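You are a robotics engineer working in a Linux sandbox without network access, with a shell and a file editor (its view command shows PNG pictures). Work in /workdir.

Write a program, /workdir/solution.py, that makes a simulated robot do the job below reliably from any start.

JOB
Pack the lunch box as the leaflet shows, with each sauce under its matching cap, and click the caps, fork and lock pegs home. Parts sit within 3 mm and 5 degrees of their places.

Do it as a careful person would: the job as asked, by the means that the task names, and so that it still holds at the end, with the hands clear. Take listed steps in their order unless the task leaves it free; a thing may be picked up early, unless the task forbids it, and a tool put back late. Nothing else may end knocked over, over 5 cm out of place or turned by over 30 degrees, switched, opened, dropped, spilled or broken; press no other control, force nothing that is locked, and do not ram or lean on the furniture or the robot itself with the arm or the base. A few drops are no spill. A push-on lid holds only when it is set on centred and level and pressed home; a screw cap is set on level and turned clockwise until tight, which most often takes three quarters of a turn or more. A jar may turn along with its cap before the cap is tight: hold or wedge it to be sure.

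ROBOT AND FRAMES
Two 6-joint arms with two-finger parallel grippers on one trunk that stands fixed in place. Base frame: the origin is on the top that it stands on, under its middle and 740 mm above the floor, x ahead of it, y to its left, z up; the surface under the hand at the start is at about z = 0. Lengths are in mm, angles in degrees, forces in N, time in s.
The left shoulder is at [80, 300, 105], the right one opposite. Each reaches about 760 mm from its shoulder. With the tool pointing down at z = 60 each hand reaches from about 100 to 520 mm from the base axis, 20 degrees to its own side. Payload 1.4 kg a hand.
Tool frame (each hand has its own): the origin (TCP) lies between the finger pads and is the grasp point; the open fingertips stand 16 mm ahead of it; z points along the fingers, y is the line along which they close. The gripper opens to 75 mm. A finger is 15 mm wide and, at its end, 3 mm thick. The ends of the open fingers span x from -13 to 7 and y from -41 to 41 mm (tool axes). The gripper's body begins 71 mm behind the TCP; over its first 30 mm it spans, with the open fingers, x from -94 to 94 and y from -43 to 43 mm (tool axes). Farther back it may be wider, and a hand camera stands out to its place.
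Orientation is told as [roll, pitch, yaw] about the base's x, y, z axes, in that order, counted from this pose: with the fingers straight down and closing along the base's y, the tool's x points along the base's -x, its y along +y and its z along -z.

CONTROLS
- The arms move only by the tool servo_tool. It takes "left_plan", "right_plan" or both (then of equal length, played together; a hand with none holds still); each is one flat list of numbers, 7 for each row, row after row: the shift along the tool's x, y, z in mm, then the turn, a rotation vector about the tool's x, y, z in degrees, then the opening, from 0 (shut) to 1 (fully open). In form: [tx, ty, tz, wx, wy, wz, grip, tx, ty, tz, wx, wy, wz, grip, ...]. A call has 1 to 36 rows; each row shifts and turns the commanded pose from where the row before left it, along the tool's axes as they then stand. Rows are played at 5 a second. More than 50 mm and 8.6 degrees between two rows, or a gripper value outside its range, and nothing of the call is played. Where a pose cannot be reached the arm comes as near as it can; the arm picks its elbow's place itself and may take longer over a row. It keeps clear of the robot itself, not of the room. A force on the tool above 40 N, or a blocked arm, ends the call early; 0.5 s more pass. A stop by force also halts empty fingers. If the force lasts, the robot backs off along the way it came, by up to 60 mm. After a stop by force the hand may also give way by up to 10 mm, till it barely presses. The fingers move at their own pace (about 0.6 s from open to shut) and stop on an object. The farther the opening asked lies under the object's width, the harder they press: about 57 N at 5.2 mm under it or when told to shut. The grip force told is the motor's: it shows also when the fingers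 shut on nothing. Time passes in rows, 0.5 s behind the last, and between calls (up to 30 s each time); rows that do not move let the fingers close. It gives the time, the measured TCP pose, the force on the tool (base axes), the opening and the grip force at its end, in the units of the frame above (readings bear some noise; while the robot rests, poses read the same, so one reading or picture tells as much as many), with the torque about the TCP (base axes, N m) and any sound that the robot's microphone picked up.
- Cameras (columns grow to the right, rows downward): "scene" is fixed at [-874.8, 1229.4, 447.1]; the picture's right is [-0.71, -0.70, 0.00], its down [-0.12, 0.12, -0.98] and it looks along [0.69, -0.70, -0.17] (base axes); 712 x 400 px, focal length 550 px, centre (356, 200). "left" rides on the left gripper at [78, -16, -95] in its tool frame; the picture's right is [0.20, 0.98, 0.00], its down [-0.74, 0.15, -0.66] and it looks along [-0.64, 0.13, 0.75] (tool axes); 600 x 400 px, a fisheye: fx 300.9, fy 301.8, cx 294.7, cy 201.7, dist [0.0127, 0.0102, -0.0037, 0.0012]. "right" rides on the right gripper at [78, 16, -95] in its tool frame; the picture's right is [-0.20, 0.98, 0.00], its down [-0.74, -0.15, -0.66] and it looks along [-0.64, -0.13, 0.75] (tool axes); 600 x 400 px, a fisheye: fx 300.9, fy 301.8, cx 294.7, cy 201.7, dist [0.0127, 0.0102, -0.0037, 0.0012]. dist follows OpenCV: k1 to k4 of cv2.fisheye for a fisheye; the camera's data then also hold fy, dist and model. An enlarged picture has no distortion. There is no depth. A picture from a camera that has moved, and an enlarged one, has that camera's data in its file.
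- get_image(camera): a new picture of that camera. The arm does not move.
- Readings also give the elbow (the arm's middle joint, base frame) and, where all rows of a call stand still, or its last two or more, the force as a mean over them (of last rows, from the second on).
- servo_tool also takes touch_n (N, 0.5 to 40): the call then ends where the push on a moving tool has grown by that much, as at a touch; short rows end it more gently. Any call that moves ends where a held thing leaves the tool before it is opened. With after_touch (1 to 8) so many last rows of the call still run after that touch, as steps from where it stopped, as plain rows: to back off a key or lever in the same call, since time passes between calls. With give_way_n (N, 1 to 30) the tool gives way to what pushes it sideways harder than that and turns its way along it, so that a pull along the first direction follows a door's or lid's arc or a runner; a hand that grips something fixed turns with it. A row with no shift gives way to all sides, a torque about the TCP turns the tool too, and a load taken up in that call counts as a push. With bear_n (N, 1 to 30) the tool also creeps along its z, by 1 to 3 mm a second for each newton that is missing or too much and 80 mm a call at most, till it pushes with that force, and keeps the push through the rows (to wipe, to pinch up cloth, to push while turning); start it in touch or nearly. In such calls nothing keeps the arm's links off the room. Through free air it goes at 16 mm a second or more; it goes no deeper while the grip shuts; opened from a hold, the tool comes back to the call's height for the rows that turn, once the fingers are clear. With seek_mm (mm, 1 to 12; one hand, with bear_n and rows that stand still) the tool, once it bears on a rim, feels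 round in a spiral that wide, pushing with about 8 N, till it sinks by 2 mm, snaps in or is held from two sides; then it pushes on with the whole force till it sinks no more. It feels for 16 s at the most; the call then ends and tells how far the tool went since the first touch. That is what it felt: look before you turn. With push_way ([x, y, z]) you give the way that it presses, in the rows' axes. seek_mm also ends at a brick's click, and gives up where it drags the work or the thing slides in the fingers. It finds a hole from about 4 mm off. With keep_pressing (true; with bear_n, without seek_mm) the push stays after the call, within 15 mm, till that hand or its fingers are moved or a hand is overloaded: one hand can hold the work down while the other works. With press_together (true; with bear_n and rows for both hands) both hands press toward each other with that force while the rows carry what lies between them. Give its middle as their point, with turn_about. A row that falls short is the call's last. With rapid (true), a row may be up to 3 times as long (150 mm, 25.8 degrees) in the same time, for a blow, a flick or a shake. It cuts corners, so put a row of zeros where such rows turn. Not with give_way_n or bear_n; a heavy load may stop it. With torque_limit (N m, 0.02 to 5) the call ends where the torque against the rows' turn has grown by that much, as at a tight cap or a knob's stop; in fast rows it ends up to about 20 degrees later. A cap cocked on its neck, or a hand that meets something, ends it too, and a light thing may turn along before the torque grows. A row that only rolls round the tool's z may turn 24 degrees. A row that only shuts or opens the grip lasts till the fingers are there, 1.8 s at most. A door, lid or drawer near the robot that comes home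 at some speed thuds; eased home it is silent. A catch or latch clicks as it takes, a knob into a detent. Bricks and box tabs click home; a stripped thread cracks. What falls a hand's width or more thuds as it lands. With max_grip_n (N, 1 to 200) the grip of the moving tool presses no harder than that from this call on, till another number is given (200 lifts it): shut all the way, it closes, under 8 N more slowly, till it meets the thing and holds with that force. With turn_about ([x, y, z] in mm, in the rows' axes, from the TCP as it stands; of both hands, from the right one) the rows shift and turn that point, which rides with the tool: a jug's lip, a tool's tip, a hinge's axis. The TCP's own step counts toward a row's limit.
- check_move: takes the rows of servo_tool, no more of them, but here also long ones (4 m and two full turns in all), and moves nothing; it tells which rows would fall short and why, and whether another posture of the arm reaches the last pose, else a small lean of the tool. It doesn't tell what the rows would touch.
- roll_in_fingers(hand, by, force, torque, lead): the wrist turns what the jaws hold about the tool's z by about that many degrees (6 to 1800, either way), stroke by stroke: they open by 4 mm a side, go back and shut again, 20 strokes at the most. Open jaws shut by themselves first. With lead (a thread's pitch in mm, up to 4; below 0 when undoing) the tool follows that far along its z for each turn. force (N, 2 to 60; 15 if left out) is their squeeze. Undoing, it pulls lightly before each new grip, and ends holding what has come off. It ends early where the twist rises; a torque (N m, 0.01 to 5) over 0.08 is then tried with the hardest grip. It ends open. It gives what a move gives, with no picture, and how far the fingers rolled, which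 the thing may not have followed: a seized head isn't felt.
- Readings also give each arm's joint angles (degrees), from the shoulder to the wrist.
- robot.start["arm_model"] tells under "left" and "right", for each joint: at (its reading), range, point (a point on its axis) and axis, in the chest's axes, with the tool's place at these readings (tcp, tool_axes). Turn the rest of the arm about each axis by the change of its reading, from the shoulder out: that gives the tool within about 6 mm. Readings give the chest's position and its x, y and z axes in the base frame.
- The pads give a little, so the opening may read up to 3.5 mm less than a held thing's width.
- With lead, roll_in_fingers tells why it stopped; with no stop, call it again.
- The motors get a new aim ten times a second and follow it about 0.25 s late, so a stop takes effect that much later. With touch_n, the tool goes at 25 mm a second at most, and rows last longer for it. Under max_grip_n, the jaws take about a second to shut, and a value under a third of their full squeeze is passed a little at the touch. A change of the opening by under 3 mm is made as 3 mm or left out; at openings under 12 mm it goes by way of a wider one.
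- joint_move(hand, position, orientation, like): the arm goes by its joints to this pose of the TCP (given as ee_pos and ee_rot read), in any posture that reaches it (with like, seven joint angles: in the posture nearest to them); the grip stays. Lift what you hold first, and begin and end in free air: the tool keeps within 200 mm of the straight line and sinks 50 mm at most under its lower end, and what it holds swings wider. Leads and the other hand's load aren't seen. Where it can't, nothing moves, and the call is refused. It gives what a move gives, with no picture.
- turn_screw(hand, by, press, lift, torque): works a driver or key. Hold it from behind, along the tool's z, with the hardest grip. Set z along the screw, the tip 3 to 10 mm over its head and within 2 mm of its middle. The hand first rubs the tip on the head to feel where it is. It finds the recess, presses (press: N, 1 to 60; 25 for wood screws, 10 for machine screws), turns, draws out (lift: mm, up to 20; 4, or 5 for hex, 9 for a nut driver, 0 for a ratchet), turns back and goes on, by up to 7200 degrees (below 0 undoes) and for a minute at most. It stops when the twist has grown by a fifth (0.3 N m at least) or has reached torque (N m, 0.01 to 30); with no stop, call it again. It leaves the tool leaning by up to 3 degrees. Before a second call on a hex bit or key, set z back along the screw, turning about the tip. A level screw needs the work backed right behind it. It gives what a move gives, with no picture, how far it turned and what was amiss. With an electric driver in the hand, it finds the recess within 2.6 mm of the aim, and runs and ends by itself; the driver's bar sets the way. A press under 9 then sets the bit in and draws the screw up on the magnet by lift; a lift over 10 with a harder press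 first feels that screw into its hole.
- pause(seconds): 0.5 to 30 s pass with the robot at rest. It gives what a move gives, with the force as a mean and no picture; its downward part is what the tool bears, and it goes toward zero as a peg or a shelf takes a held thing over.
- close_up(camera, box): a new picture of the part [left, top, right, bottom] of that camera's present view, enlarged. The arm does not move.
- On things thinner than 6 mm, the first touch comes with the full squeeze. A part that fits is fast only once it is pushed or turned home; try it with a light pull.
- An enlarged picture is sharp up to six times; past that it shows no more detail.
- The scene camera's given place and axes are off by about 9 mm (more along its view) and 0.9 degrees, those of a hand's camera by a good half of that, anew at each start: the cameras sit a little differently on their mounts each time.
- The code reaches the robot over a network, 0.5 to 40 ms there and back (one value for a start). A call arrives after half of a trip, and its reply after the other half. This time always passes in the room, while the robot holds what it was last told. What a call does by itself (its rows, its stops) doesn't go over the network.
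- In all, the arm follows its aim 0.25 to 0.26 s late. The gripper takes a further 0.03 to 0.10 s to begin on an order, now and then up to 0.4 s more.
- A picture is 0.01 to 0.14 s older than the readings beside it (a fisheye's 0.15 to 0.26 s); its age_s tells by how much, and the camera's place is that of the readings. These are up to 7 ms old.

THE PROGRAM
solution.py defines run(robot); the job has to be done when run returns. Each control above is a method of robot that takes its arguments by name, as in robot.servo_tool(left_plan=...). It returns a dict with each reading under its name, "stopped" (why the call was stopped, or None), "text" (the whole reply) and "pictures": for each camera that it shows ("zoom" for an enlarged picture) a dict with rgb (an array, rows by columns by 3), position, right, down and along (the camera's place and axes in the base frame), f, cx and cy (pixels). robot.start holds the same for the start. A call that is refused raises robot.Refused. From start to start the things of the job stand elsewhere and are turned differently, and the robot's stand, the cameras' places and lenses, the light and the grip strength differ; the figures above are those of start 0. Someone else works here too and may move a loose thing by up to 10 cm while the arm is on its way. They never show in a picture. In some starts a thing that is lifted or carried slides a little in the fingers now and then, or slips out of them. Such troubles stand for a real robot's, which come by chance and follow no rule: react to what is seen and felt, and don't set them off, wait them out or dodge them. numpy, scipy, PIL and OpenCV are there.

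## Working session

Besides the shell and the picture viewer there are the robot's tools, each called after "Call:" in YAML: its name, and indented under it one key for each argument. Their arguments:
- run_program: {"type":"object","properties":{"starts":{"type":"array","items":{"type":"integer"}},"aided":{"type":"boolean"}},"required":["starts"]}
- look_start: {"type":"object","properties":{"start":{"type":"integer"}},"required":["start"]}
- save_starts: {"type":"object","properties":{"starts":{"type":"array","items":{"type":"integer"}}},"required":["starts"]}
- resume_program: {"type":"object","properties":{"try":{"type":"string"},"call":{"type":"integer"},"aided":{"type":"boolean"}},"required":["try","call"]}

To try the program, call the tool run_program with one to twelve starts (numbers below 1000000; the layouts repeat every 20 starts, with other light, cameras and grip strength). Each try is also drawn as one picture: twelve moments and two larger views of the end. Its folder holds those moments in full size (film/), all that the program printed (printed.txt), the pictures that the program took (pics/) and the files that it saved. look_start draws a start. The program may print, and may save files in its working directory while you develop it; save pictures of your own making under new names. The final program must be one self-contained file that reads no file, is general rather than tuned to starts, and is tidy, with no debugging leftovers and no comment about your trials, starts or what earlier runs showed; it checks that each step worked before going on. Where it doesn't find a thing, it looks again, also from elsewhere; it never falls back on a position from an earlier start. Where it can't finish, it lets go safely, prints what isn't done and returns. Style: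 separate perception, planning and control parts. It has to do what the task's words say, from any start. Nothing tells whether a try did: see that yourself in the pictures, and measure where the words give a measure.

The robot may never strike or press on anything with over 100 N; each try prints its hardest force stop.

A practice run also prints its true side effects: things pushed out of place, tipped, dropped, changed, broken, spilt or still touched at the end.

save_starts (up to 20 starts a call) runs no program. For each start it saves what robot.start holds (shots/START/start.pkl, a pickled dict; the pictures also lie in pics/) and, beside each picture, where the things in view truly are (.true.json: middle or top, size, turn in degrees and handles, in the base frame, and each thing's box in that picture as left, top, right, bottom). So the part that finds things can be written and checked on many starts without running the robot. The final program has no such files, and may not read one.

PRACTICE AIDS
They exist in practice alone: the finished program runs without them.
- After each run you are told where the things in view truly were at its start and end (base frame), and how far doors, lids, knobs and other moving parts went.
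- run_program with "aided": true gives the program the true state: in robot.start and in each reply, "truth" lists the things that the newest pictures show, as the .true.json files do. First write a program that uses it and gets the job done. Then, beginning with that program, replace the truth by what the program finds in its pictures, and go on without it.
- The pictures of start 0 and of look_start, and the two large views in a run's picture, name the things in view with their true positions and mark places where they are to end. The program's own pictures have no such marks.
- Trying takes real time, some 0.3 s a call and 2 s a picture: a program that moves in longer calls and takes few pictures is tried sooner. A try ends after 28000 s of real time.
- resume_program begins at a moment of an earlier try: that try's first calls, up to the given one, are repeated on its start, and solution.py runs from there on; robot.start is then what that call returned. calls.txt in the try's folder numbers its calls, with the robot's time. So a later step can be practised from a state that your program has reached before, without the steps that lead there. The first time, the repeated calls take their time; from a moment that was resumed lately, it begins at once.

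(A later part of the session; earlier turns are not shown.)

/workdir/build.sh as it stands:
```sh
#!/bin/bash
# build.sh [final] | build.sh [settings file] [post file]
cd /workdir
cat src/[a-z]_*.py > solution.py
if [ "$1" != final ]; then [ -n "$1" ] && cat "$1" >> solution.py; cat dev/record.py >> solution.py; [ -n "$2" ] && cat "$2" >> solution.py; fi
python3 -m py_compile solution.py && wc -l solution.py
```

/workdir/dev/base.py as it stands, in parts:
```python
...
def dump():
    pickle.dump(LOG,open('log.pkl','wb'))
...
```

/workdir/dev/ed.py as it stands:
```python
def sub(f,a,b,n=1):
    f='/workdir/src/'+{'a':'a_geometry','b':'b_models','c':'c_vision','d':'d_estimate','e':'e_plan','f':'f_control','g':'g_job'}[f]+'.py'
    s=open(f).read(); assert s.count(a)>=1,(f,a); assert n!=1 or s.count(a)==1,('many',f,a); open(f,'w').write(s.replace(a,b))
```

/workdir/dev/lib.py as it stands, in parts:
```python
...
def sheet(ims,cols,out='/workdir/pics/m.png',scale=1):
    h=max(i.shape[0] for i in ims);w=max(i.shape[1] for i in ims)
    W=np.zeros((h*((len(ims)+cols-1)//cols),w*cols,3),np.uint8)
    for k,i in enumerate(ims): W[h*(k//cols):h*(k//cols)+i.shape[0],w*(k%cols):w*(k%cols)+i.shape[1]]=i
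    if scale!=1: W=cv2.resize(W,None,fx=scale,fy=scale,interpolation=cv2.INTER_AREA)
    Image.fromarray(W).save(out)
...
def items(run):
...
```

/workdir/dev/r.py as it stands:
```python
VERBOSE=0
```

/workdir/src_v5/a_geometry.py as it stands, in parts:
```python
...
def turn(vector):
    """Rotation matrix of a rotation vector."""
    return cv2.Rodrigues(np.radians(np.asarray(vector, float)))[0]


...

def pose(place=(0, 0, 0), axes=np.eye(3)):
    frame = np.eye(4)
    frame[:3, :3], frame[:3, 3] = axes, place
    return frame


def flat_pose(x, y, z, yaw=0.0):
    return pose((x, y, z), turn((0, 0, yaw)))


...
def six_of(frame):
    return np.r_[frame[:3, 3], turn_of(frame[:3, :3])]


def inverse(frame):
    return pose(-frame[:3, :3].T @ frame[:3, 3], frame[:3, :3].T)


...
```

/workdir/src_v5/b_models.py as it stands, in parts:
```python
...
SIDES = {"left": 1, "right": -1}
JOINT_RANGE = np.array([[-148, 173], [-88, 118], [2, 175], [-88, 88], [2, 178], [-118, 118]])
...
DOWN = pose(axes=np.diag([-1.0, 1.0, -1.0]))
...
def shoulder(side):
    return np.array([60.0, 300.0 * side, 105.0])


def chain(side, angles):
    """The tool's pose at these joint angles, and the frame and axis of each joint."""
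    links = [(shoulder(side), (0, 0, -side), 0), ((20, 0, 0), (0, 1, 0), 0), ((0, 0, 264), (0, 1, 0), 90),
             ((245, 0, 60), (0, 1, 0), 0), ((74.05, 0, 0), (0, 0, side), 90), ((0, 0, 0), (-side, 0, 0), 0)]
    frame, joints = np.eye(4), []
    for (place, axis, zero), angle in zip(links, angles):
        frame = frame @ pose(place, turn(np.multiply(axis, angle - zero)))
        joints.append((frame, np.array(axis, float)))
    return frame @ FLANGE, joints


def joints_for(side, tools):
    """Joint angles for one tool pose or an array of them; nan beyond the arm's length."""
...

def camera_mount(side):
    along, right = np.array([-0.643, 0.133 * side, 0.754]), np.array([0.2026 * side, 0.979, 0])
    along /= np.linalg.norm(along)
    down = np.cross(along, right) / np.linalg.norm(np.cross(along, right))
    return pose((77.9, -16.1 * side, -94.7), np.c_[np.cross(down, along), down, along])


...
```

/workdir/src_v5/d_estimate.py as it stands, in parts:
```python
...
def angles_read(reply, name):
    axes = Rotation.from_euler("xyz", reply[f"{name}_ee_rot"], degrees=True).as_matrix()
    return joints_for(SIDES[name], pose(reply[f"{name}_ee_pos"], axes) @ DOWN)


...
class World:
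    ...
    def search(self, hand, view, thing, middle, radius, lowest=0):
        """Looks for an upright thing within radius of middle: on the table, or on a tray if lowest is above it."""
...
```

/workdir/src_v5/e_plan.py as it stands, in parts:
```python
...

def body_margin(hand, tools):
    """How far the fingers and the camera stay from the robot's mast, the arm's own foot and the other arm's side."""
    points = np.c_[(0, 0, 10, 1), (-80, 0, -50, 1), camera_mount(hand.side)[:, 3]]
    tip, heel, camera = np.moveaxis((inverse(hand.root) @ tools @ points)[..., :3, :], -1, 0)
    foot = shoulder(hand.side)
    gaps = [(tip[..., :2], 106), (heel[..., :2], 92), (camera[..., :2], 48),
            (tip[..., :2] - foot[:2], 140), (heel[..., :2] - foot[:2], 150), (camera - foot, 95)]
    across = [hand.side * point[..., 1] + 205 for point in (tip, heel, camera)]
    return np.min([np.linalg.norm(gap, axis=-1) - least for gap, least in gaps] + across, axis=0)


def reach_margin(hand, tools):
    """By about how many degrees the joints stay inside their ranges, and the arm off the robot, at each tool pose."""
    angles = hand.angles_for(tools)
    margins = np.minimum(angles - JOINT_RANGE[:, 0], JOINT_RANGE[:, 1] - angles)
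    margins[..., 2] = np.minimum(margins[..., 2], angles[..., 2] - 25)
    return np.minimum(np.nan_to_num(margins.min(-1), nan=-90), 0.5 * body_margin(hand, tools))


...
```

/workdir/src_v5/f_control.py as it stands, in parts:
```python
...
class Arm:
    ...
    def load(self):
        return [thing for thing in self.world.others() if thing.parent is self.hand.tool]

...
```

```bash
cd /workdir && cat > dev/pr2.py <<'EOF'
from lib import *
import re
out=pickle.load(open('/workdir/runs/039_start19/probe.pkl','rb'))
T={}
for _,yaw,lean,z,fs,t in out:
    m=re.search(r'row (\d+): ([^;]*); short by ([\d.]+) mm and ([\d.]+)',t)
    if not m: T[yaw,lean,z]='  ok ';continue
    r=int(m.group(1));x=fs[r-1][0,3]+float(m.group(3))
    T[yaw,lean,z]=f"{x-60:4.0f}{'b' if 'body' in m.group(2) else 'j'}" if r>1 else '  -  '
print('least distance of TCP from foot; columns lean -20,-10,0,12,20 for z 25 | 47 | 110')
for yaw in sorted({k[0] for k in T}): print(f'{yaw:5}',' | '.join(''.join(T[yaw,l,z] for l in (-20,-10,0,12,20)) for z in (25,47,110)))
print({re.search(r'row \d+: ([^;]*)',o[5]).group(1) for o in out if 'short' in o[5]})
EOF
cd dev && OMP_NUM_THREADS=1 python3 pr2.py; python3 - <<'EOF'
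import json,glob,pickle
import numpy as np
for s in range(20):
    ts={}
    for f in glob.glob(f'/workdir/shots/{s}/**/*.true.json',recursive=True):
        j=json.load(open(f))
        for t in (j if isinstance(j,list) else j.get('things',[])):
            if 'centre' in t: ts[t['name']]=t
    d={n:np.hypot(t['centre'][0]-60,abs(t['centre'][1])-300) for n,t in ts.items() if 'tray' not in n and 'napkin' not in n}
    print(s,len(ts),' '.join(f"{n.split()[0] if 'lunch' not in n else n.split()[-1]}:{v:.0f}" for n,v in sorted(d.items(),key=lambda a:a[1])[:3]), [ (t['centre'][:2],t['yaw']) for n,t in ts.items() if 'tray' in n])
EOF
```

```text
least distance of TCP from foot; columns lean -20,-10,0,12,20 for z 25 | 47 | 110
 -105  132b 134b 137b 138b 137b |  134b 136b 137b 136b 134b |  115b 115b 114b 114b 130j
  -90  124b 127b 130b 132b 134b |  126b 130b 131b 132b 132b |  108b 107b 111b 112b 114b
  -75  115b 124b 129b 133b 135b |  120b 126b 132b 135b 138b |  105b 108b 111b 114b 114b
  -60  102b 110b 121b 129b 134b |  104b 114b 122b 132b 138b |  107b 108b 108b 109b 110b
  -45  120b 125b 122b 131b 121b |  109b 115b 115b 119b 126b |  102b 102b 101b 100b  98b
  -30  126b 142b 156b 172b 178b |  114b 133b 150b 165b 173b |   -    91b  88b  87b  85b
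    0  121b 142b 162b 189b 200b |  110b 131b 154b 181b 199b |   -    83b  95b 115b 148b
   30   79b  84b  87b 118b 121b |   67b  75b  85b 100b 109b |   -    89b  87b  84b  80b
   45   71b  87b 102b 117b 124b |   81b  92b 102b 115b 125b |  102b 102b  99b  98b  94b
   60   94b 108b 119b 131b 135b |  103b 112b 121b 129b 135b |  109b 109b 108b 108b 107b
   75  114b 124b 130b 135b 136b |  119b 125b 130b 135b 138b |  109b 110b 113b 114b 112b
   90  127b 131b 132b 134b 134b |  129b 131b 132b 134b 132b |  108b 110b 111b 114b 112b
  105  134b 136b 138b 137b 135b |  136b 137b 138b 135b 132b |  118b 116b 115b 115b 130j
{"the arm would meet the robot's body", 'joint 4 at its end (1 is at the shoulder)'}
0 15 mustard:170 ketchup:173 mini:193 []
1 15 mustard:172 mini:184 fork:186 []
2 15 fork:147 mustard:171 ketchup:177 [([323.0, 319.0], -89.0)]
3 15 fork:113 mayo:128 ketchup:134 [([281.0, 225.0], -89.0)]
4 15 fork:166 mustard:184 ketchup:190 []
5 15 fork:162 mustard:181 ketchup:184 []
6 15 mini:171 mustard:179 ketchup:210 []
7 15 mini:184 mustard:184 ketchup:208 [([334.0, 368.0], -90.0)]
8 15 mustard:185 ketchup:190 mini:203 []
9 15 fork:153 mustard:186 ketchup:191 []
10 15 mustard:172 ketchup:180 mini:190 []
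11 15 fork:161 ketchup:173 mustard:179 [([325.0, 285.0], -90.0)]
12 15 fork:151 ketchup:174 mayo:175 [([325.0, 232.0], -90.0)]
13 15 fork:170 mustard:174 mini:186 []
14 15 mustard:172 fork:175 mini:184 []
15 15 mustard:172 mini:184 ketchup:186 []
16 15 mustard:169 ketchup:176 fork:183 []
17 15 ketchup:175 mayo:177 fork:177 []
18 15 mini:171 mustard:179 fork:185 []
19 15 mayo:115 ketchup:129 fork:134 []
```

```bash
cd /workdir && ls runs | tr '\n' ' '; echo; python3 - <<'EOF'
import json,glob,pickle
import numpy as np
for s in range(20):
    ts={}
    for f in glob.glob(f'/workdir/shots/{s}/**/*.true.json',recursive=True):
        j=json.load(open(f))
        for t in (j if isinstance(j,list) else j.get('things',[])):
            if 'centre' in t: ts[t['name']]=t
    print(s,*[f"{n.replace('lunch ','')[:7]} {ts[n]['centre'][0]:.0f},{ts[n]['centre'][1]:.0f},{ts[n]['yaw']:.0f};" for n in ('lunch box','lunch fork','lunch box lid','yellow pot cap','ketchup pot','ice pack') if n in ts])
EOF
for d in runs/*_start3; do echo $d; tail -3 $d/printed.txt | cut -c1-200; done
```

```text
002_start1 003_start4 004_start4 005_start4 006_start4 007_start4 008_start15 009_start4 011_start13 011_start16 011_start4 012_start0 013_start0 014_start0 015_start0 016_start0 017_start0 018_start0 019_start0 020_start1 021_start1 022_start1 023_start2 023_start3 023_start4 023_start5 024_start2 025_start2 026_start4 027_start4 028_start4 029_start4 030_start4 031_start4 032_start4 033_start4 034_start6 034_start7 034_start8 035_start10 035_start7 035_start9 036_start11 036_start12 036_start13 037_start14 037_start15 037_start16 038_start17 038_start18 038_start19 039_start19 
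0 box 342,25,97; fork 236,-216,-92; box lid 359,-229,-92; yellow  430,-376,-92; ketchup 226,347,-88; ice pac 410,371,-88;
1 box 381,51,-82; fork 231,-228,-96; box lid 354,-250,-96; yellow  413,-402,-96; ketchup 232,370,-90; ice pac 417,387,-90;
2 box 336,5,-4; fork 203,-268,-76; box lid 326,-248,-76; yellow  433,-371,-76; ketchup 229,353,-89; ice pac 414,372,-89;
3 box 302,-72,-100; fork 167,-335,-81; box lid 290,-325,-81; yellow  387,-456,-81; ketchup 187,258,-89; ice pac 372,279,-89;
4 box 254,19,108; fork 222,-263,-78; box lid 345,-245,-78; yellow  449,-371,-78; ketchup 242,353,-89; ice pac 427,372,-89;
5 box 318,4,-89; fork 214,-251,-83; box lid 338,-246,-83; yellow  429,-381,-83; ketchup 236,355,-86; ice pac 419,385,-86;
6 box 307,95,177; fork 240,-159,-91; box lid 364,-171,-91; yellow  436,-318,-91; ketchup 232,420,-90; ice pac 417,437,-90;
7 box 369,86,-170; box lid 314,-184,-73; yellow  428,-301,-73; ketchup 241,403,-90; ice pac 426,421,-90;
8 box 329,18,-82; fork 244,-212,-94; box lid 367,-229,-94; yellow  432,-379,-94; ketchup 243,352,-89; ice pac 428,371,-89;
9 box 360,37,-6; fork 205,-251,-73; box lid 326,-223,-73; yellow  440,-340,-73; ketchup 243,354,-89; ice pac 427,375,-89;
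10 box 366,31,-1; fork 244,-223,-88; box lid 368,-227,-88; yellow  449,-369,-88; ketchup 230,359,-88; ice pac 414,382,-88;
11 box 292,-22,-92; fork 220,-282,-85; box lid 344,-281,-85; yellow  430,-420,-85; ketchup 232,320,-90; ice pac 417,337,-90;
12 box 323,-85,-91; fork 203,-350,-77; box lid 326,-331,-77; yellow  432,-456,-77; ketchup 231,267,-90; ice pac 416,285,-90;
13 box 276,10,92; fork 220,-242,-85; box lid 344,-240,-85; yellow  432,-378,-85; ketchup 238,363,-93; ice pac 423,370,-93;
14 box 281,25,157; fork 218,-225,-92; box lid 342,-238,-92; yellow  412,-386,-92; ketchup 232,370,-90; ice pac 417,387,-90;
15 box 318,39,-73; fork 221,-200,-91; box lid 345,-212,-91; yellow  417,-359,-91; ketchup 232,370,-90; ice pac 417,387,-90;
16 box 271,33,165; fork 218,-208,-100; box lid 339,-239,-100; yellow  387,-395,-100; ketchup 226,359,-88; ice pac 410,384,-88;
17 box 258,-79,90; fork 235,-326,-86; box lid 359,-326,-86; yellow  445,-465,-86; ketchup 232,270,-90; ice pac 417,287,-90;
18 box 325,97,9; fork 212,-195,-74; box lid 333,-169,-74; yellow  446,-288,-74; ketchup 232,420,-90; ice pac 417,437,-90;
19 box 282,-96,-90; fork 194,-309,-94; box lid 317,-327,-94; yellow  381,-477,-94; ketchup 178,249,-86; ice pac 362,277,-86;
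runs/023_start3
    raise Stuck(f"the {thing.name} was not found")
<run_path>.Stuck: the ice pack was not found
```

```bash
cd /workdir && cat > dev/x_probe2.py <<'EOF'


def _probe(robot, name, frames, opening):
    here = chain(SIDES[name], angles_read(robot.start, name))[0]
    fs = [here] + list(frames)
    rows = np.c_[[six_of(inverse(a) @ b) for a, b in zip(fs, fs[1:])], np.full(len(frames), opening / 75)]
    return robot.check_move(**{name + '_plan': rows.ravel().tolist()})['text']

def run(robot):
    out = []; rng = np.random.default_rng(0)
    def ok(side, fs):
        a = joints_for(side, np.array(fs)); return ((a > JOINT_RANGE[:, 0] + 2) & (a < JOINT_RANGE[:, 1] - 2)).all(-1)
    while len(out) < 1500:
        name = 'left' if rng.random() < 0.6 else 'right'; side = SIDES[name]
        az, yaw, lean = rng.uniform(-60, 40) * side, rng.uniform(-115, 115), rng.uniform(-40, 40)
        z = rng.choice([rng.uniform(18, 60), rng.uniform(18, 170)]); opening = rng.choice([25, 50, 75])
        def tool(r, z): return flat_pose(60, 300 * side, 0, az) @ pose((r, 0, z), turn((0, 0, yaw)) @ turn((0, -lean, 0))) @ DOWN
        if rng.random() < 0.6: fs = [tool(260, z)] + [tool(r, z) for r in np.linspace(215, 60, 32)]; kind = 'r'
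        else:
            r = rng.uniform(90, 170); fs = [tool(260, 150), tool(r, 150)] + [tool(r, z) for z in np.linspace(145, 15, 27)]; kind = 'v'
        good = np.cumprod(ok(side, fs)).sum()
        if good < 6: continue
        fs = fs[:good]
        try: t = _probe(robot, name, fs, opening)
        except robot.Refused: continue
        out.append((name, kind, az, yaw, lean, opening, fs, t))
    pickle.dump(out, open('probe.pkl', 'wb'))
    print(sum('short' in o[-1] for o in out))
EOF
./build.sh dev/r.py dev/x_probe2.py
```

```text
2468 solution.py
```

Call:
run_program:
  starts: [3]
  aided: true

```text
start 3: the program ran to its end; ended at 15 s after 1500 calls; force stops 0; side effects: none; picture: runs/040_start3/film.png
truly, at the start (base frame, mm): lunch box middle [302.0, -72.0, 33.0], turned -100.0 degrees; ice pack middle [372.0, 279.0, 12.0], turned -89.0 degrees; rolled lettuce wrap middle [302.0, 278.0, 20.0], turned -89.0 degrees; long divider middle [242.0, 264.0, 30.0], turned -89.0 degrees; short divider middle [245.0, 129.0, 30.0], turned -89.0 degrees; ketchup pot middle [187.0, 258.0, 26.0], turned -89.0 degrees; mustard pot middle [189.0, 188.0, 26.0], turned -89.0 degrees; mayo pot middle [185.0, 328.0, 26.0], turned -89.0 degrees; lunch box lid middle [290.0, -325.0, 20.0], turned -81.0 degrees; red pot cap middle [252.0, -477.0, 10.0], turned -81.0 degrees; yellow pot cap middle [387.0, -456.0, 10.0], turned -81.0 degrees; white pot cap middle [320.0, -467.0, 10.0], turned -81.0 degrees; lunch fork middle [167.0, -335.0, 17.0], turned -81.0 degrees; lock peg middle [375.0, 132.0, 19.0], turned -89.0 degrees; lock peg middle [310.0, 131.0, 19.0], turned -89.0 degrees; first lunch tray middle [281.0, 225.0, 9.0], turned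 -89.0 degrees
truly, at the end (base frame, mm): lunch box middle [302.0, -72.0, 33.0], turned -100.0 degrees; ice pack middle [372.0, 279.0, 12.0], turned -89.0 degrees; rolled lettuce wrap middle [302.0, 278.0, 20.0], turned -89.0 degrees; long divider middle [242.0, 264.0, 30.0], turned -89.0 degrees; short divider middle [245.0, 129.0, 30.0], turned -89.0 degrees; ketchup pot middle [187.0, 258.0, 26.0], turned -89.0 degrees; mustard pot middle [189.0, 188.0, 26.0], turned -89.0 degrees; mayo pot middle [185.0, 328.0, 26.0], turned -89.0 degrees; lunch box lid middle [290.0, -325.0, 20.0], turned -81.0 degrees; red pot cap middle [252.0, -477.0, 10.0], turned -81.0 degrees; yellow pot cap middle [387.0, -456.0, 10.0], turned -81.0 degrees; white pot cap middle [320.0, -467.0, 10.0], turned -81.0 degrees; lunch fork middle [167.0, -335.0, 17.0], turned -81.0 degrees; lock peg middle [375.0, 132.0, 19.0], turned -89.0 degrees; lock peg middle [310.0, 131.0, 19.0], turned -89.0 degrees; first lunch tray middle [281.0, 225.0, 9.0], turned -89.0 degrees
1217
```

```bash
cd /workdir/dev && cat > pr3.py <<'EOF'
from lib import *
import re,collections
def data():
    out=pickle.load(open('/workdir/runs/040_start3/probe.pkl','rb'));B=[];F=[];why=collections.Counter()
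    M=np.diag([1,-1,1,1.])
    for name,kind,az,yaw,lean,op,fs,t in out:
        fs=np.array(fs)
        if name=='right': fs=M@fs@M;az=-az;yaw=-yaw
        m=re.search(r'row (\d+): ([^;]*); short by ([\d.]+) mm and ([\d.]+)',t)
        if not m: F+=[(f,op) for f in fs[1:]];why['ok']+=1;continue
        r=int(m.group(1));why[m.group(2)]+=1
        if r<=2: why['early']+=1;continue
        F+=[(f,op) for f in fs[1:r-2]]
        if 'body' in m.group(2):
            d=fs[r-2][:3,3]-fs[r-1][:3,3];d/=np.linalg.norm(d)
            B.append((pose(d*float(m.group(3)))@fs[r-1],op,az,yaw,lean,kind,name,float(m.group(3)),float(m.group(4))))
    return B,F,why
if __name__=='__main__':
    B,F,why=data();print(why,len(B),len(F))
    print(np.percentile([b[7] for b in B],[0,10,50,90,100]),np.percentile([b[8] for b in B],[0,50,90,100]))
    im=np.full((760,1300,3),255,np.uint8)
    for f,op,az,yaw,lean,kind,name,*_ in B:
        r=np.hypot(f[0,3]-60,f[1,3]-300);z=f[2,3]
        c=tuple(int(v) for v in cv2.applyColorMap(np.uint8([[np.clip((lean+40)*3.2,0,255)]]),cv2.COLORMAP_JET)[0,0][::-1])
        row=0 if z<45 else 1 if z<85 else 2
        cv2.circle(im,(int(650+yaw*5),int(row*250+250-(r-50)*1.4)),3,c,-1 if name=='left' else 1)
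    for row in range(3):
        for r in (100,150,200): cv2.line(im,(0,int(row*250+250-(r-50)*1.4)),(1300,int(row*250+250-(r-50)*1.4)),(200,200,200))
    for y in range(-90,91,30): cv2.line(im,(650+y*5,0),(650+y*5,760),(200,200,200))
    sheet([im],1)
EOF
OMP_NUM_THREADS=1 python3 pr3.py
```

```text
Counter({"the arm would meet the robot's body": 1217, 'ok': 283, 'early': 5}) 1212 26026
[3. 3. 5. 8. 8.] [0. 0. 0. 0.]
```

View /workdir/pics/m.png

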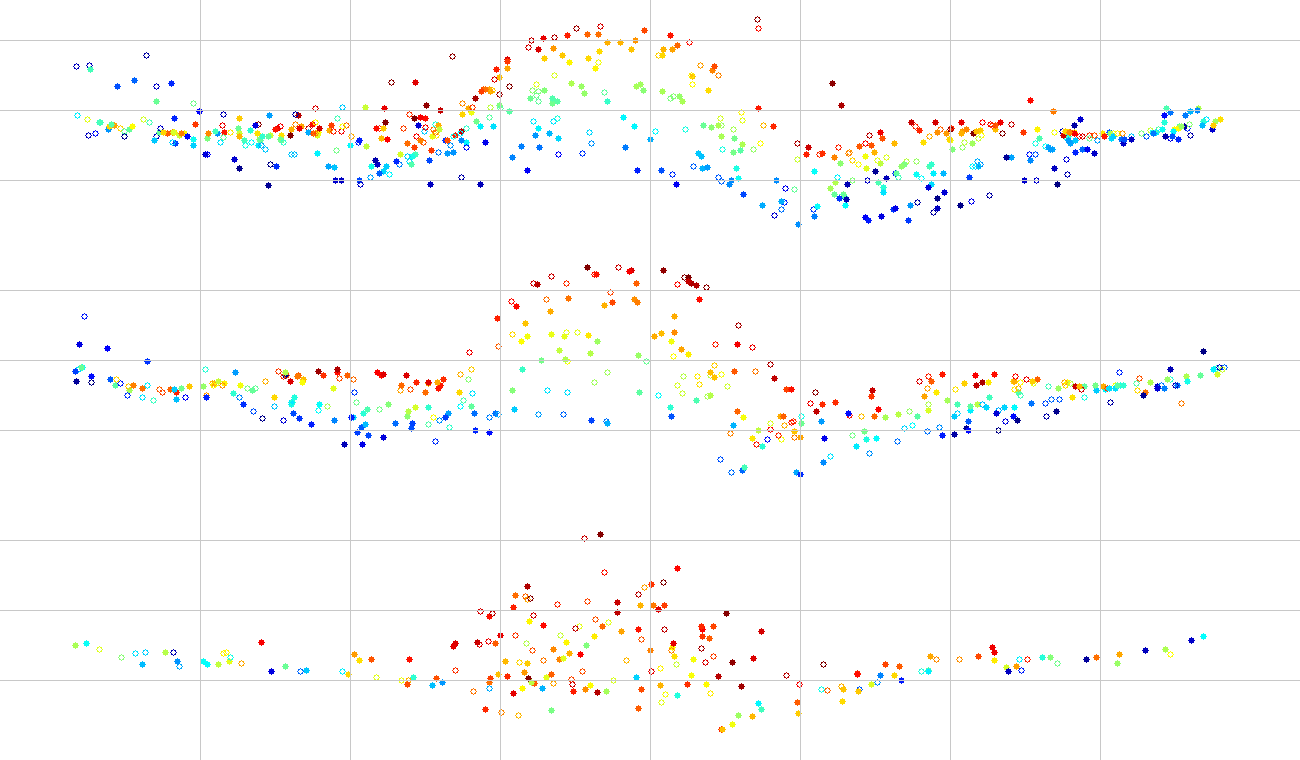

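```bash
cd /workdir/dev && cat > pr4.py <<'EOF'
from pr3 import *
B,F,why=data()
TB=np.array([b[0] for b in B]);OB=np.array([b[1] for b in B])
# boundary: half a step on
out=pickle.load(open('/workdir/runs/040_start3/probe.pkl','rb'))
for T,b in zip(TB,B):
    d=np.array([0,0,-1.]) if b[5]=='v' else -np.r_[(T[:2,3]-(60,300))/np.linalg.norm(T[:2,3]-(60,300)),0]
    T[:3,3]+=d*2.4
rng=np.random.default_rng(0);TF=np.array([f for f,_ in F])[rng.permutation(len(F))[:5000]]
def local(T):
    a=joints_for(1,T);az=-a[:,0]
    return np.array([inverse(flat_pose(60,300,0,z))@t for z,t in zip(az,T)]),a
LB,AB=local(TB);LF,AF=local(TF)
def gaps(p,L):
    # hand balls (x,y,z,r) against a rounded block in the turning frame
    half=np.abs(p[:3]);mid=np.array([p[3],p[4],0]);balls=p[5:].reshape(-1,4)
    c=(L[:,:3,:3]@balls[:,:3].T).transpose(0,2,1)+L[:,None,:3,3]-mid
    d=np.linalg.norm((np.abs(c)-half).clip(0),axis=-1)
    return d-balls[:,3]
def res(p): return np.r_[gaps(p,LB).min(1),gaps(p,LF).min(1).clip(None,0)*1.5,0.02*(p-p0)]
for balls in ([(85,-16,-100,50),(-30,70,-70,40),(-30,-70,-70,40),(-90,0,-60,50),(0,0,0,50)],
              [(85,-16,-100,50),(85,-5,-90,45),(-30,70,-70,40),(-30,-70,-70,40),(-80,70,-70,40),(-80,-70,-70,40),(0,0,-60,50),(0,0,0,50)]):
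    p0=np.r_[10,10,110,15,0,np.ravel(balls)].astype(float)
    s=least_squares(res,p0,loss='soft_l1',f_scale=3);p=s.x
    g=gaps(p,LB);e=g.min(1)
    print(p[:5].round(),'\n',p[5:].reshape(-1,4).round(),np.bincount(g.argmin(1)),np.percentile(e,[1,5,25,50,75,95,99]))
    for i in np.argsort(-e)[:14]: print(f"{e[i]:.0f} az {B[i][2]:.0f} yaw {B[i][3]:.0f} lean {B[i][4]:.0f} z {TB[i,2,3]:.0f} r {np.hypot(TB[i,0,3]-60,TB[i,1,3]-300):.0f} op {OB[i]}",end=' ; ')
    print()
EOF
OMP_NUM_THREADS=1 python3 pr4.py
```

```text
[ 18.  -0. 124.  20.   1.] 
 [[ 74. -17. -96.  51.]
 [-12.  44. -64.  53.]
 [ -9. -48. -70.  49.]
 [-90.   0. -60.  50.]
 [-16. -14.  -2.  65.]] [420 387 260   0 145] [-12.29  -6.75  -2.75   0.13   3.86  14.74  33.27]
53 az -54 yaw -101 lean -37 z 44 r 187 op 75 ; 43 az -51 yaw -112 lean -4 z 19 r 177 op 25 ; 40 az -37 yaw -112 lean -35 z 35 r 180 op 50 ; 40 az -55 yaw -71 lean -37 z 29 r 145 op 75 ; 40 az -32 yaw -113 lean -28 z 46 r 179 op 75 ; 39 az -58 yaw -61 lean -14 z 19 r 150 op 25 ; 38 az -28 yaw -115 lean -35 z 34 r 179 op 75 ; 38 az -31 yaw 21 lean 38 z 33 r 213 op 75 ; 38 az -57 yaw 22 lean 29 z 20 r 206 op 75 ; 37 az -59 yaw -46 lean -33 z 32 r 137 op 25 ; 36 az -54 yaw -96 lean -27 z 22 r 167 op 75 ; 35 az -19 yaw 37 lean 39 z 26 r 169 op 50 ; 33 az -51 yaw -103 lean -22 z 41 r 169 op 25 ; 33 az -50 yaw -99 lean -34 z 40 r 165 op 25 ; 
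[ 17.   0. 118.  16.  -0.] 
 [[  73.  -16. -111.   56.]
 [  77.  -19.  -78.   44.]
 [  -9.   45.  -61.   55.]
 [  -7.  -48.  -66.   52.]
 [ -75.   68.  -72.   42.]
 [ -82.  -73.  -67.   43.]
 [  -5.   -2.  -59.   45.]
 [ -18.  -14.    2.   70.]] [202 215 365 241  24  25   2 138] [-12.34  -6.22  -2.24   0.08   2.7   14.59  26.85]
54 az -54 yaw -101 lean -37 z 44 r 187 op 75 ; 40 az -58 yaw -61 lean -14 z 19 r 150 op 25 ; 39 az -55 yaw -71 lean -37 z 29 r 145 op 75 ; 37 az -54 yaw -96 lean -27 z 22 r 167 op 75 ; 36 az -59 yaw -46 lean -33 z 32 r 137 op 25 ; 35 az -51 yaw -103 lean -22 z 41 r 169 op 25 ; 34 az -50 yaw -99 lean -34 z 40 r 165 op 25 ; 33 az -19 yaw 37 lean 39 z 26 r 169 op 50 ; 32 az -57 yaw 22 lean 29 z 20 r 206 op 75 ; 31 az -31 yaw 21 lean 38 z 33 r 213 op 75 ; 31 az -52 yaw -73 lean -39 z 57 r 137 op 25 ; 30 az 40 yaw 40 lean -29 z 57 r 110 op 50 ; 27 az -56 yaw -57 lean 6 z 21 r 150 op 50 ; 27 az -48 yaw -85 lean -35 z 37 r 145 op 75 ; 
```

```bash
cd /workdir/dev && cat > pr5.py <<'EOF'
from pr3 import *
B,F,why=data()
TB=np.array([b[0] for b in B])
for T,b in zip(TB,B):
    d=np.array([0,0,-1.]) if b[5]=='v' else -np.r_[(T[:2,3]-(60,300))/np.linalg.norm(T[:2,3]-(60,300)),0]
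    T[:3,3]+=d*2.4
pts=np.c_[(0,0,10,1),(-80,0,-50,1),camera_mount(1)[:,3]]
keep=np.linalg.norm((TB@pts)[:,:2,:],axis=1).min(1)>150
B=[b for b,k in zip(B,keep) if k];TB=TB[keep];OB=np.array([b[1] for b in B]);print(len(B))
rng=np.random.default_rng(0);TF=np.array([f for f,_ in F])[rng.permutation(len(F))[:4000]]
def local(T):
    a=joints_for(1,T);az=-a[:,0]
    return np.array([inverse(flat_pose(60,300,0,z))@t for z,t in zip(az,T)])
LB=local(TB);LF=local(TF)
def mk(nob):
  def gaps(p,L):
    ob=p[:7*nob].reshape(-1,7);balls=p[7*nob:].reshape(-1,4)
    c=(L[:,:3,:3]@balls[:,:3].T).transpose(0,2,1)+L[:,None,:3,3]
    d=np.min([np.linalg.norm((np.abs(c-o[:3])-np.abs(o[3:6])).clip(0),axis=-1)-o[6] for o in ob],axis=0)
    return d-balls[:,3]
  return gaps
if __name__=='__main__':
 for obs in ([(15,0,50,10,10,60,30)],[(0,0,0,5,5,60,40),(20,0,105,2,15,2,30)],[(0,0,0,5,5,60,40),(20,0,105,2,15,2,30),(0,0,200,2,2,100,20)]):
  for balls in ([(74,-17,-96,25),(-12,46,-66,22),(-12,-46,-66,22),(0,0,0,20)],
              [(73,-16,-111,25),(77,-19,-78,15),(-9,46,-64,22),(-9,-46,-64,22),(-75,68,-70,12),(-75,-68,-70,12),(0,30,0,10),(0,-30,0,10)]):
    gaps=mk(len(obs));p0=np.r_[np.ravel(obs),np.ravel(balls)].astype(float)
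    def res(p): return np.r_[gaps(p,LB).min(1),gaps(p,LF).min(1).clip(None,0),0.05*(p-p0)]
    s=least_squares(res,p0,loss='soft_l1',f_scale=4,max_nfev=60);p=s.x;n=7*len(obs)
    g=gaps(p,LB);e=g.min(1)
    print(p[:n].reshape(-1,7).round().tolist(),'\n',p[n:].reshape(-1,4).round().tolist(),np.bincount(g.argmin(1)),'\n',np.percentile(e,[1,5,25,50,75,95,99]))
    for i in np.argsort(-e)[:6]: print(f"{e[i]:.0f} az {B[i][2]:.0f} yaw {B[i][3]:.0f} lean {B[i][4]:.0f} z {TB[i,2,3]:.0f} r {np.hypot(TB[i,0,3]-60,TB[i,1,3]-300):.0f} op {OB[i]}",end=' ; ')
    print('\n')
EOF
OMP_NUM_THREADS=1 python3 pr5.py
```

```text
1196
[[19.0, 0.0, 55.0, 15.0, 0.0, 65.0, 33.0]] 
 [[74.0, -17.0, -96.0, 22.0], [-12.0, 45.0, -61.0, 23.0], [-11.0, -44.0, -63.0, 24.0], [0.0, -4.0, -0.0, 23.0]] [431 372 289 104] 
 [-15.98  -7.82  -3.33   0.04   3.63  13.04  27.2 ]
41 az -51 yaw -112 lean -4 z 19 r 177 op 25 ; 39 az -37 yaw -112 lean -35 z 35 r 180 op 50 ; 38 az -32 yaw -113 lean -28 z 46 r 179 op 75 ; 38 az -31 yaw 21 lean 38 z 33 r 213 op 75 ; 37 az -28 yaw -115 lean -35 z 34 r 179 op 75 ; 37 az -57 yaw 22 lean 29 z 20 r 206 op 75 ; 

[[17.0, -1.0, 53.0, 13.0, 0.0, 63.0, 34.0]] 
 [[76.0, -16.0, -112.0, 24.0], [76.0, -20.0, -78.0, 15.0], [-8.0, 47.0, -62.0, 22.0], [-7.0, -45.0, -62.0, 24.0], [-75.0, 67.0, -70.0, 11.0], [-75.0, -68.0, -70.0, 12.0], [-2.0, 32.0, -3.0, 9.0], [3.0, -31.0, -0.0, 14.0]] [174 254 323 249  23  27  80  66] 
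 [-12.93  -7.06  -2.29  -0.08   2.24  12.37  23.93]
35 az -51 yaw -103 lean -22 z 41 r 169 op 25 ; 34 az -50 yaw -99 lean -34 z 40 r 165 op 25 ; 34 az -19 yaw 37 lean 39 z 26 r 169 op 50 ; 32 az -57 yaw 22 lean 29 z 20 r 206 op 75 ; 31 az -31 yaw 21 lean 38 z 33 r 213 op 75 ; 28 az -37 yaw -112 lean -35 z 35 r 180 op 50 ; 

[[1.0, -1.0, -0.0, 6.0, 6.0, 60.0, 41.0], [24.0, -1.0, 107.0, 8.0, 0.0, 12.0, 35.0]] 
 [[74.0, -19.0, -97.0, 22.0], [-11.0, 45.0, -63.0, 23.0], [-11.0, -44.0, -64.0, 25.0], [1.0, -1.0, 1.0, 25.0]] [436 368 293  99] 
 [-14.15  -7.31  -3.03  -0.13   3.96  13.75  27.85]
43 az -31 yaw 21 lean 38 z 33 r 213 op 75 ; 42 az -51 yaw -112 lean -4 z 19 r 177 op 25 ; 41 az -57 yaw 22 lean 29 z 20 r 206 op 75 ; 41 az -37 yaw -112 lean -35 z 35 r 180 op 50 ; 39 az -32 yaw -113 lean -28 z 46 r 179 op 75 ; 39 az -28 yaw -115 lean -35 z 34 r 179 op 75 ; 

[[1.0, -0.0, -0.0, 6.0, 4.0, 60.0, 40.0], [21.0, -1.0, 104.0, 8.0, 0.0, 9.0, 36.0]] 
 [[77.0, -16.0, -112.0, 23.0], [75.0, -21.0, -77.0, 14.0], [-8.0, 47.0, -62.0, 22.0], [-8.0, -44.0, -62.0, 25.0], [-75.0, 66.0, -71.0, 10.0], [-75.0, -67.0, -71.0, 12.0], [-0.0, 35.0, -0.0, 13.0], [3.0, -30.0, 0.0, 15.0]] [167 279 335 264  16  24  70  41] 
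 [-9.68 -5.25 -2.11 -0.23  2.09 13.41 26.82]
41 az -37 yaw -112 lean -35 z 35 r 180 op 50 ; 37 az -19 yaw 37 lean 39 z 26 r 169 op 50 ; 36 az -28 yaw -115 lean -35 z 34 r 179 op 75 ; 35 az -51 yaw -103 lean -22 z 41 r 169 op 25 ; 34 az -50 yaw -99 lean -34 z 40 r 165 op 25 ; 34 az -31 yaw 21 lean 38 z 33 r 213 op 75 ; 

[[3.0, -4.0, 0.0, 8.0, 7.0, 60.0, 44.0], [29.0, -0.0, 104.0, 11.0, 0.0, 16.0, 38.0], [14.0, -5.0, 200.0, 0.0, 3.0, 100.0, 0.0]] 
 [[71.0, -18.0, -97.0, 15.0], [-15.0, 41.0, -62.0, 17.0], [-14.0, -35.0, -65.0, 23.0], [-11.0, -3.0, 5.0, 25.0]] [436 371 297  92] 
 [-13.84  -7.2   -2.97  -0.02   3.47  12.29  27.19]
40 az -37 yaw -112 lean -35 z 35 r 180 op 50 ; 40 az -51 yaw -112 lean -4 z 19 r 177 op 25 ; 39 az -31 yaw 21 lean 38 z 33 r 213 op 75 ; 39 az -32 yaw -113 lean -28 z 46 r 179 op 75 ; 38 az -28 yaw -115 lean -35 z 34 r 179 op 75 ; 38 az -57 yaw 22 lean 29 z 20 r 206 op 75 ; 

[[3.0, 0.0, -0.0, 8.0, 1.0, 60.0, 41.0], [22.0, -1.0, 102.0, 8.0, -0.0, 10.0, 40.0], [9.0, -6.0, 200.0, 5.0, 3.0, 100.0, -6.0]] 
 [[78.0, -16.0, -110.0, 17.0], [73.0, -20.0, -78.0, 12.0], [-9.0, 46.0, -62.0, 19.0], [-9.0, -41.0, -62.0, 23.0], [-72.0, 62.0, -72.0, 8.0], [-76.0, -64.0, -74.0, 11.0], [-3.0, 37.0, -3.0, 10.0], [-4.0, -32.0, -1.0, 13.0]] [170 287 328 257  17  25  76  36] 
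 [-10.77  -5.06  -2.08  -0.13   1.99  12.32  25.87]
38 az -37 yaw -112 lean -35 z 35 r 180 op 50 ; 36 az -19 yaw 37 lean 39 z 26 r 169 op 50 ; 35 az -31 yaw 21 lean 38 z 33 r 213 op 75 ; 35 az -51 yaw -103 lean -22 z 41 r 169 op 25 ; 35 az -50 yaw -99 lean -34 z 40 r 165 op 25 ; 33 az -57 yaw 22 lean 29 z 20 r 206 op 75 ; 
```

```bash
cd /workdir/dev && cat > pr6.py <<'EOF'
from pr5 import *
SB=pose((-60,-300,0))@TB;SF=pose((-60,-300,0))@TF
def balls_of(q):
    c1,c2,b,h,f=q[:4],q[4:8],q[8:12],q[12:16],q[16:20]
    return np.array([c1,c2]+[v*(1,s,1,1) for v in (b,h,f) for s in (1,-1)])
def gaps(p,L,S):
    balls=balls_of(p[8:])
    c=(L[:,:3,:3]@balls[:,:3].T).transpose(0,2,1)+L[:,None,:3,3]
    s=(S[:,:3,:3]@balls[:,:3].T).transpose(0,2,1)+S[:,None,:3,3]
    d1=np.linalg.norm((np.abs(c-(p[0],0,0))-np.abs(p[1:4])).clip(0),axis=-1)-35
    d2=np.linalg.norm((np.abs(s)-np.abs(p[4:7])).clip(0),axis=-1)-p[7]
    return np.minimum(d1,d2)-balls[:,3]
p0=np.r_[19,12,0,116, 10,70,10,30, 76,-16,-112,24, 76,-20,-78,15, -8,46,-62,22, -75,67,-70,11, 0,32,0,11].astype(float)
def res(p): return np.r_[gaps(p,LB,SB).min(1),gaps(p,LF,SF).min(1).clip(None,0),0.05*(p-p0)]
s=least_squares(res,p0,loss='soft_l1',f_scale=6,max_nfev=100);p=s.x
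g=gaps(p,LB,SB);e=g.min(1)
print(p[:8].round().tolist(),'\n',p[8:].reshape(-1,4).round().tolist(),np.bincount(g.argmin(1)),'\n',np.percentile(e,[1,5,25,50,75,95,99]))
for i in np.argsort(-e)[:22]: print(f"{e[i]:.0f} ball {g[i].argmin()} az {B[i][2]:.0f} yaw {B[i][3]:.0f} lean {B[i][4]:.0f} z {TB[i,2,3]:.0f} r {np.hypot(TB[i,0,3]-60,TB[i,1,3]-300):.0f} op {OB[i]} {B[i][5]}")
for op in (25,50,75): print(op,np.percentile(e[OB==op],[5,25,50,75,95]))
EOF
OMP_NUM_THREADS=1 python3 pr6.py
```

```text
1196
[16.0, 12.0, 0.0, 117.0, 11.0, 76.0, 18.0, 37.0] 
 [[78.0, -16.0, -113.0, 23.0], [74.0, -19.0, -80.0, 15.0], [-7.0, 48.0, -64.0, 22.0], [-73.0, 63.0, -64.0, 14.0], [-9.0, 35.0, -11.0, 17.0]] [176 269 282 195  33  39 113  89] 
 [-13.72  -7.16  -2.09   0.12   2.29   7.48  16.29]
24 ball 7 az -17 yaw -2 lean 23 z 146 r 78 op 75 r
23 ball 1 az 7 yaw -7 lean 7 z 120 r 98 op 25 r
23 ball 7 az -59 yaw -9 lean 3 z 122 r 90 op 25 r
21 ball 1 az 29 yaw 3 lean 9 z 118 r 88 op 50 r
19 ball 1 az 14 yaw -2 lean 24 z 141 r 91 op 75 r
19 ball 1 az -22 yaw 6 lean -7 z 93 r 87 op 75 r
19 ball 6 az 28 yaw 2 lean 8 z 122 r 82 op 50 r
19 ball 1 az -16 yaw -12 lean 10 z 121 r 96 op 75 v
18 ball 1 az -53 yaw -3 lean -13 z 87 r 100 op 25 r
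18 ball 7 az 37 yaw -22 lean -16 z 93 r 92 op 50 r
18 ball 6 az 40 yaw 30 lean -8 z 64 r 108 op 25 r
17 ball 1 az -53 yaw -9 lean -21 z 74 r 104 op 25 r
16 ball 5 az -51 yaw -103 lean -22 z 41 r 169 op 25 r
15 ball 7 az -48 yaw -99 lean -2 z 28 r 154 op 25 r
14 ball 1 az 37 yaw -24 lean 4 z 106 r 96 op 25 r
14 ball 6 az 37 yaw 34 lean -18 z 62 r 104 op 25 r
14 ball 5 az -51 yaw -112 lean -4 z 19 r 177 op 25 r
13 ball 1 az 22 yaw 2 lean 16 z 120 r 96 op 25 v
13 ball 1 az 8 yaw -9 lean -16 z 78 r 103 op 50 r
13 ball 1 az -11 yaw -13 lean 19 z 129 r 93 op 50 v
13 ball 5 az -27 yaw -101 lean -26 z 49 r 147 op 50 r
13 ball 0 az -31 yaw 21 lean 38 z 33 r 213 op 75 r
25 [-7.6  -2.22  0.03  2.65  7.79]
50 [-6.4  -1.93  0.12  2.23  6.46]
75 [-6.92 -2.    0.16  2.02  7.19]
```

```bash
cd /workdir/dev && cat ed.py && cat > e1.py <<'EOF'
from ed import sub
sub('a','''def pose(place=(0, 0, 0), axes=np.eye(3)):''','''def hinge(axis, angles):
    """The pose, or the array of poses, turned about a unit axis by these angles."""
    cross, angles = np.zeros((4, 4)), np.radians(angles)[..., None, None]
    cross[:3, :3] = [[0, -axis[2], axis[1]], [axis[2], 0, -axis[0]], [-axis[1], axis[0], 0]]
    return np.eye(4) + np.sin(angles) * cross + (1 - np.cos(angles)) * (cross @ cross)


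def pose(place=(0, 0, 0), axes=np.eye(3)):''')
sub('b','''    """The tool's pose at these joint angles, and the frame and axis of each joint."""''','''    """The tool's pose at these joint angles or at an array of them, and the frame and axis of each joint."""''')
sub('b','''    for (place, axis, zero), angle in zip(links, angles):
        frame = frame @ pose(place, turn(np.multiply(axis, angle - zero)))''','''    for (place, axis, zero), angle in zip(links, np.moveaxis(angles, -1, 0)):
        frame = frame @ pose(place) @ hinge(axis, angle - zero)''')
sub('b','''def camera_mount(side):''','''# Balls round the left hand's camera, body, heel and fingers: the middle of each in the tool's axes, and its radius.
HAND_BALLS = np.array([(78, -16, -113, 23), (74, -19, -80, 15), (-7, 48, -64, 22), (-7, -48, -64, 22),
                       (-73, 63, -64, 14), (-73, -63, -64, 14), (-9, 35, -11, 17), (-9, -35, -11, 17)])


def foot_margin(side, angles):
    """How far the hand stays from its arm's foot, and from the shoulder that turns on it, at these joint angles."""
    balls, gaps = np.c_[HAND_BALLS[:, :3] * (1, side, 1), np.ones(len(HAND_BALLS))].T, []
    for swing, ahead, half, rounding in ((1, 0, (11, 76, 18), 41), (0, 16, (12, 0, 117), 39)):
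        middles = np.swapaxes(chain(side, angles * (swing, 1, 1, 1, 1, 1))[0] @ balls, -1, -2)[..., :3]
        beyond = np.abs(middles - shoulder(side) * (1, 1, 0) - (ahead, 0, 0)) - half
        gaps.append((np.linalg.norm(beyond.clip(0), axis=-1) - rounding - HAND_BALLS[:, 3]).min(-1))
    return np.minimum(*gaps)


def camera_mount(side):''')
sub('e','''def body_margin(hand, tools):
    """How far the fingers and the camera stay from the robot's mast, the arm's own foot and the other arm's side."""''','''def body_margin(hand, tools, angles):
    """How far the fingers and the camera stay from the robot's mast, the arm's own foot and the other arm's side."""''')
sub('e','''    foot = shoulder(hand.side)
    gaps = [(tip[..., :2], 106), (heel[..., :2], 92), (camera[..., :2], 48),
            (tip[..., :2] - foot[:2], 140), (heel[..., :2] - foot[:2], 150), (camera - foot, 95)]
    across = [hand.side * point[..., 1] + 205 for point in (tip, heel, camera)]
    return np.min([np.linalg.norm(gap, axis=-1) - least for gap, least in gaps] + across, axis=0)
''','''    gaps = [(tip, 106), (heel, 92), (camera, 48), (tip - shoulder(hand.side), 85)]
    gaps = [np.linalg.norm(gap[..., :2], axis=-1) - least for gap, least in gaps]
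    near, from_foot = (gaps[-1] < 170) & ~np.isnan(angles).any(-1), np.full(gaps[-1].shape, np.inf)
    from_foot[near] = foot_margin(hand.side, angles[near])
    return np.min(gaps + [from_foot] + [hand.side * point[..., 1] + 205 for point in (tip, heel, camera)], axis=0)
''')
sub('e','0.5 * body_margin(hand, tools))','0.5 * body_margin(hand, tools, angles))')
EOF
python3 e1.py; grep -n "body_margin\|chain(" ../src/*.py; cat > pr7.py <<'EOF'
from pr5 import *
A=joints_for(1,TB);e=np.minimum(foot_margin(1,A),np.hypot(TB[:,0,3]-60,TB[:,1,3]-300)-85)
print(np.percentile(e,[1,5,25,50,75,95,99]))
for i in np.argsort(-e)[:12]: print(f"{e[i]:.0f} az {B[i][2]:.0f} yaw {B[i][3]:.0f} lean {B[i][4]:.0f} z {TB[i,2,3]:.0f} r {np.hypot(TB[i,0,3]-60,TB[i,1,3]-300):.0f}",A[i].round())
M=np.diag([1,-1,1,1.]);print(np.abs(foot_margin(-1,joints_for(-1,M@TB@M))-foot_margin(1,A)).max(), np.abs(chain(1,A)[0]-TB).max(),np.abs(chain(1,A[0])[0]-TB[0]).max())
t=time.time()
for _ in range(1000): chain(1,A[0])
print(time.time()-t)
EOF
OMP_NUM_THREADS=1 python3 pr7.py
```

```text
def sub(f,a,b,n=1):
    f='/workdir/src/'+{'a':'a_geometry','b':'b_models','c':'c_vision','d':'d_estimate','e':'e_plan','f':'f_control','g':'g_job'}[f]+'.py'
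    s=open(f).read(); assert s.count(a)>=1,(f,a); assert n!=1 or s.count(a)==1,('many',f,a); open(f,'w').write(s.replace(a,b))
../src/b_models.py:18:def chain(side, angles):
../src/b_models.py:57:        middles = np.swapaxes(chain(side, angles * (swing, 1, 1, 1, 1, 1))[0] @ balls, -1, -2)[..., :3]
../src/d_estimate.py:107:        tool, self.axes = chain(self.side, self.angles + self.offsets)
../src/d_estimate.py:154:        return self.root @ chain(self.side, angles + self.joints.offsets)[0] @ self.flange.local @ self.tool.local
../src/e_plan.py:142:def body_margin(hand, tools, angles):
../src/e_plan.py:158:    return np.minimum(np.nan_to_num(margins.min(-1), nan=-90), 0.5 * body_margin(hand, tools, angles))
../src/f_control.py:33:        frames = [chain(self.hand.side, angles)[0] for angles in [self.aim, *aims]]
../src/f_control.py:61:        places = np.array([chain(self.hand.side, angles)[0][:3, 3] for angles in path])
../src/f_control.py:75:        short = np.linalg.norm(places[-1] - chain(self.hand.side, self.hand.joints.angles)[0][:3, 3])
../src/f_control.py:117:        tool, joints = chain(self.hand.side, now)
1196
[-19.41 -12.18  -6.6   -4.29  -2.09   3.3    9.09]
15 az -53 yaw -3 lean -13 z 87 r 100 [ 54. -15. 130.  78.  90.  -1.]
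14 az 40 yaw 30 lean -8 z 64 r 108 [-51. -19. 136.  71.  87.  19.]
13 az -53 yaw -9 lean -21 z 74 r 104 [ 57.  -6. 130.  77.  92.  -4.]
13 az 7 yaw -7 lean 7 z 120 r 98 [ -5. -36. 129.  80.  89.  -6.]
12 az -51 yaw -103 lean -22 z 41 r 169 [ 86. -13. 143.  59. 111. -67.]
11 az -48 yaw -99 lean -2 z 28 r 154 [ 66. -23. 146.  58.  92. -80.]
11 az -16 yaw -12 lean 10 z 121 r 96 [ 18. -40. 130.  79.  88. -10.]
11 az 37 yaw -24 lean 4 z 106 r 96 [-31. -35. 132.  78.  89. -18.]
10 az 37 yaw 34 lean -18 z 62 r 104 [-53. -11. 134.  73.  85.  17.]
10 az 22 yaw 2 lean 16 z 120 r 96 [-22. -45. 132.  77.  91.   2.]
10 az 8 yaw -9 lean -16 z 78 r 103 [ -4. -11. 131.  77.  91.  -4.]
10 az -51 yaw -112 lean -4 z 19 r 177 [ 69. -20. 146.  53.  94. -93.]
0.0 2.3447910280083306e-13 5.684341886080802e-14
0.08531665802001953
```

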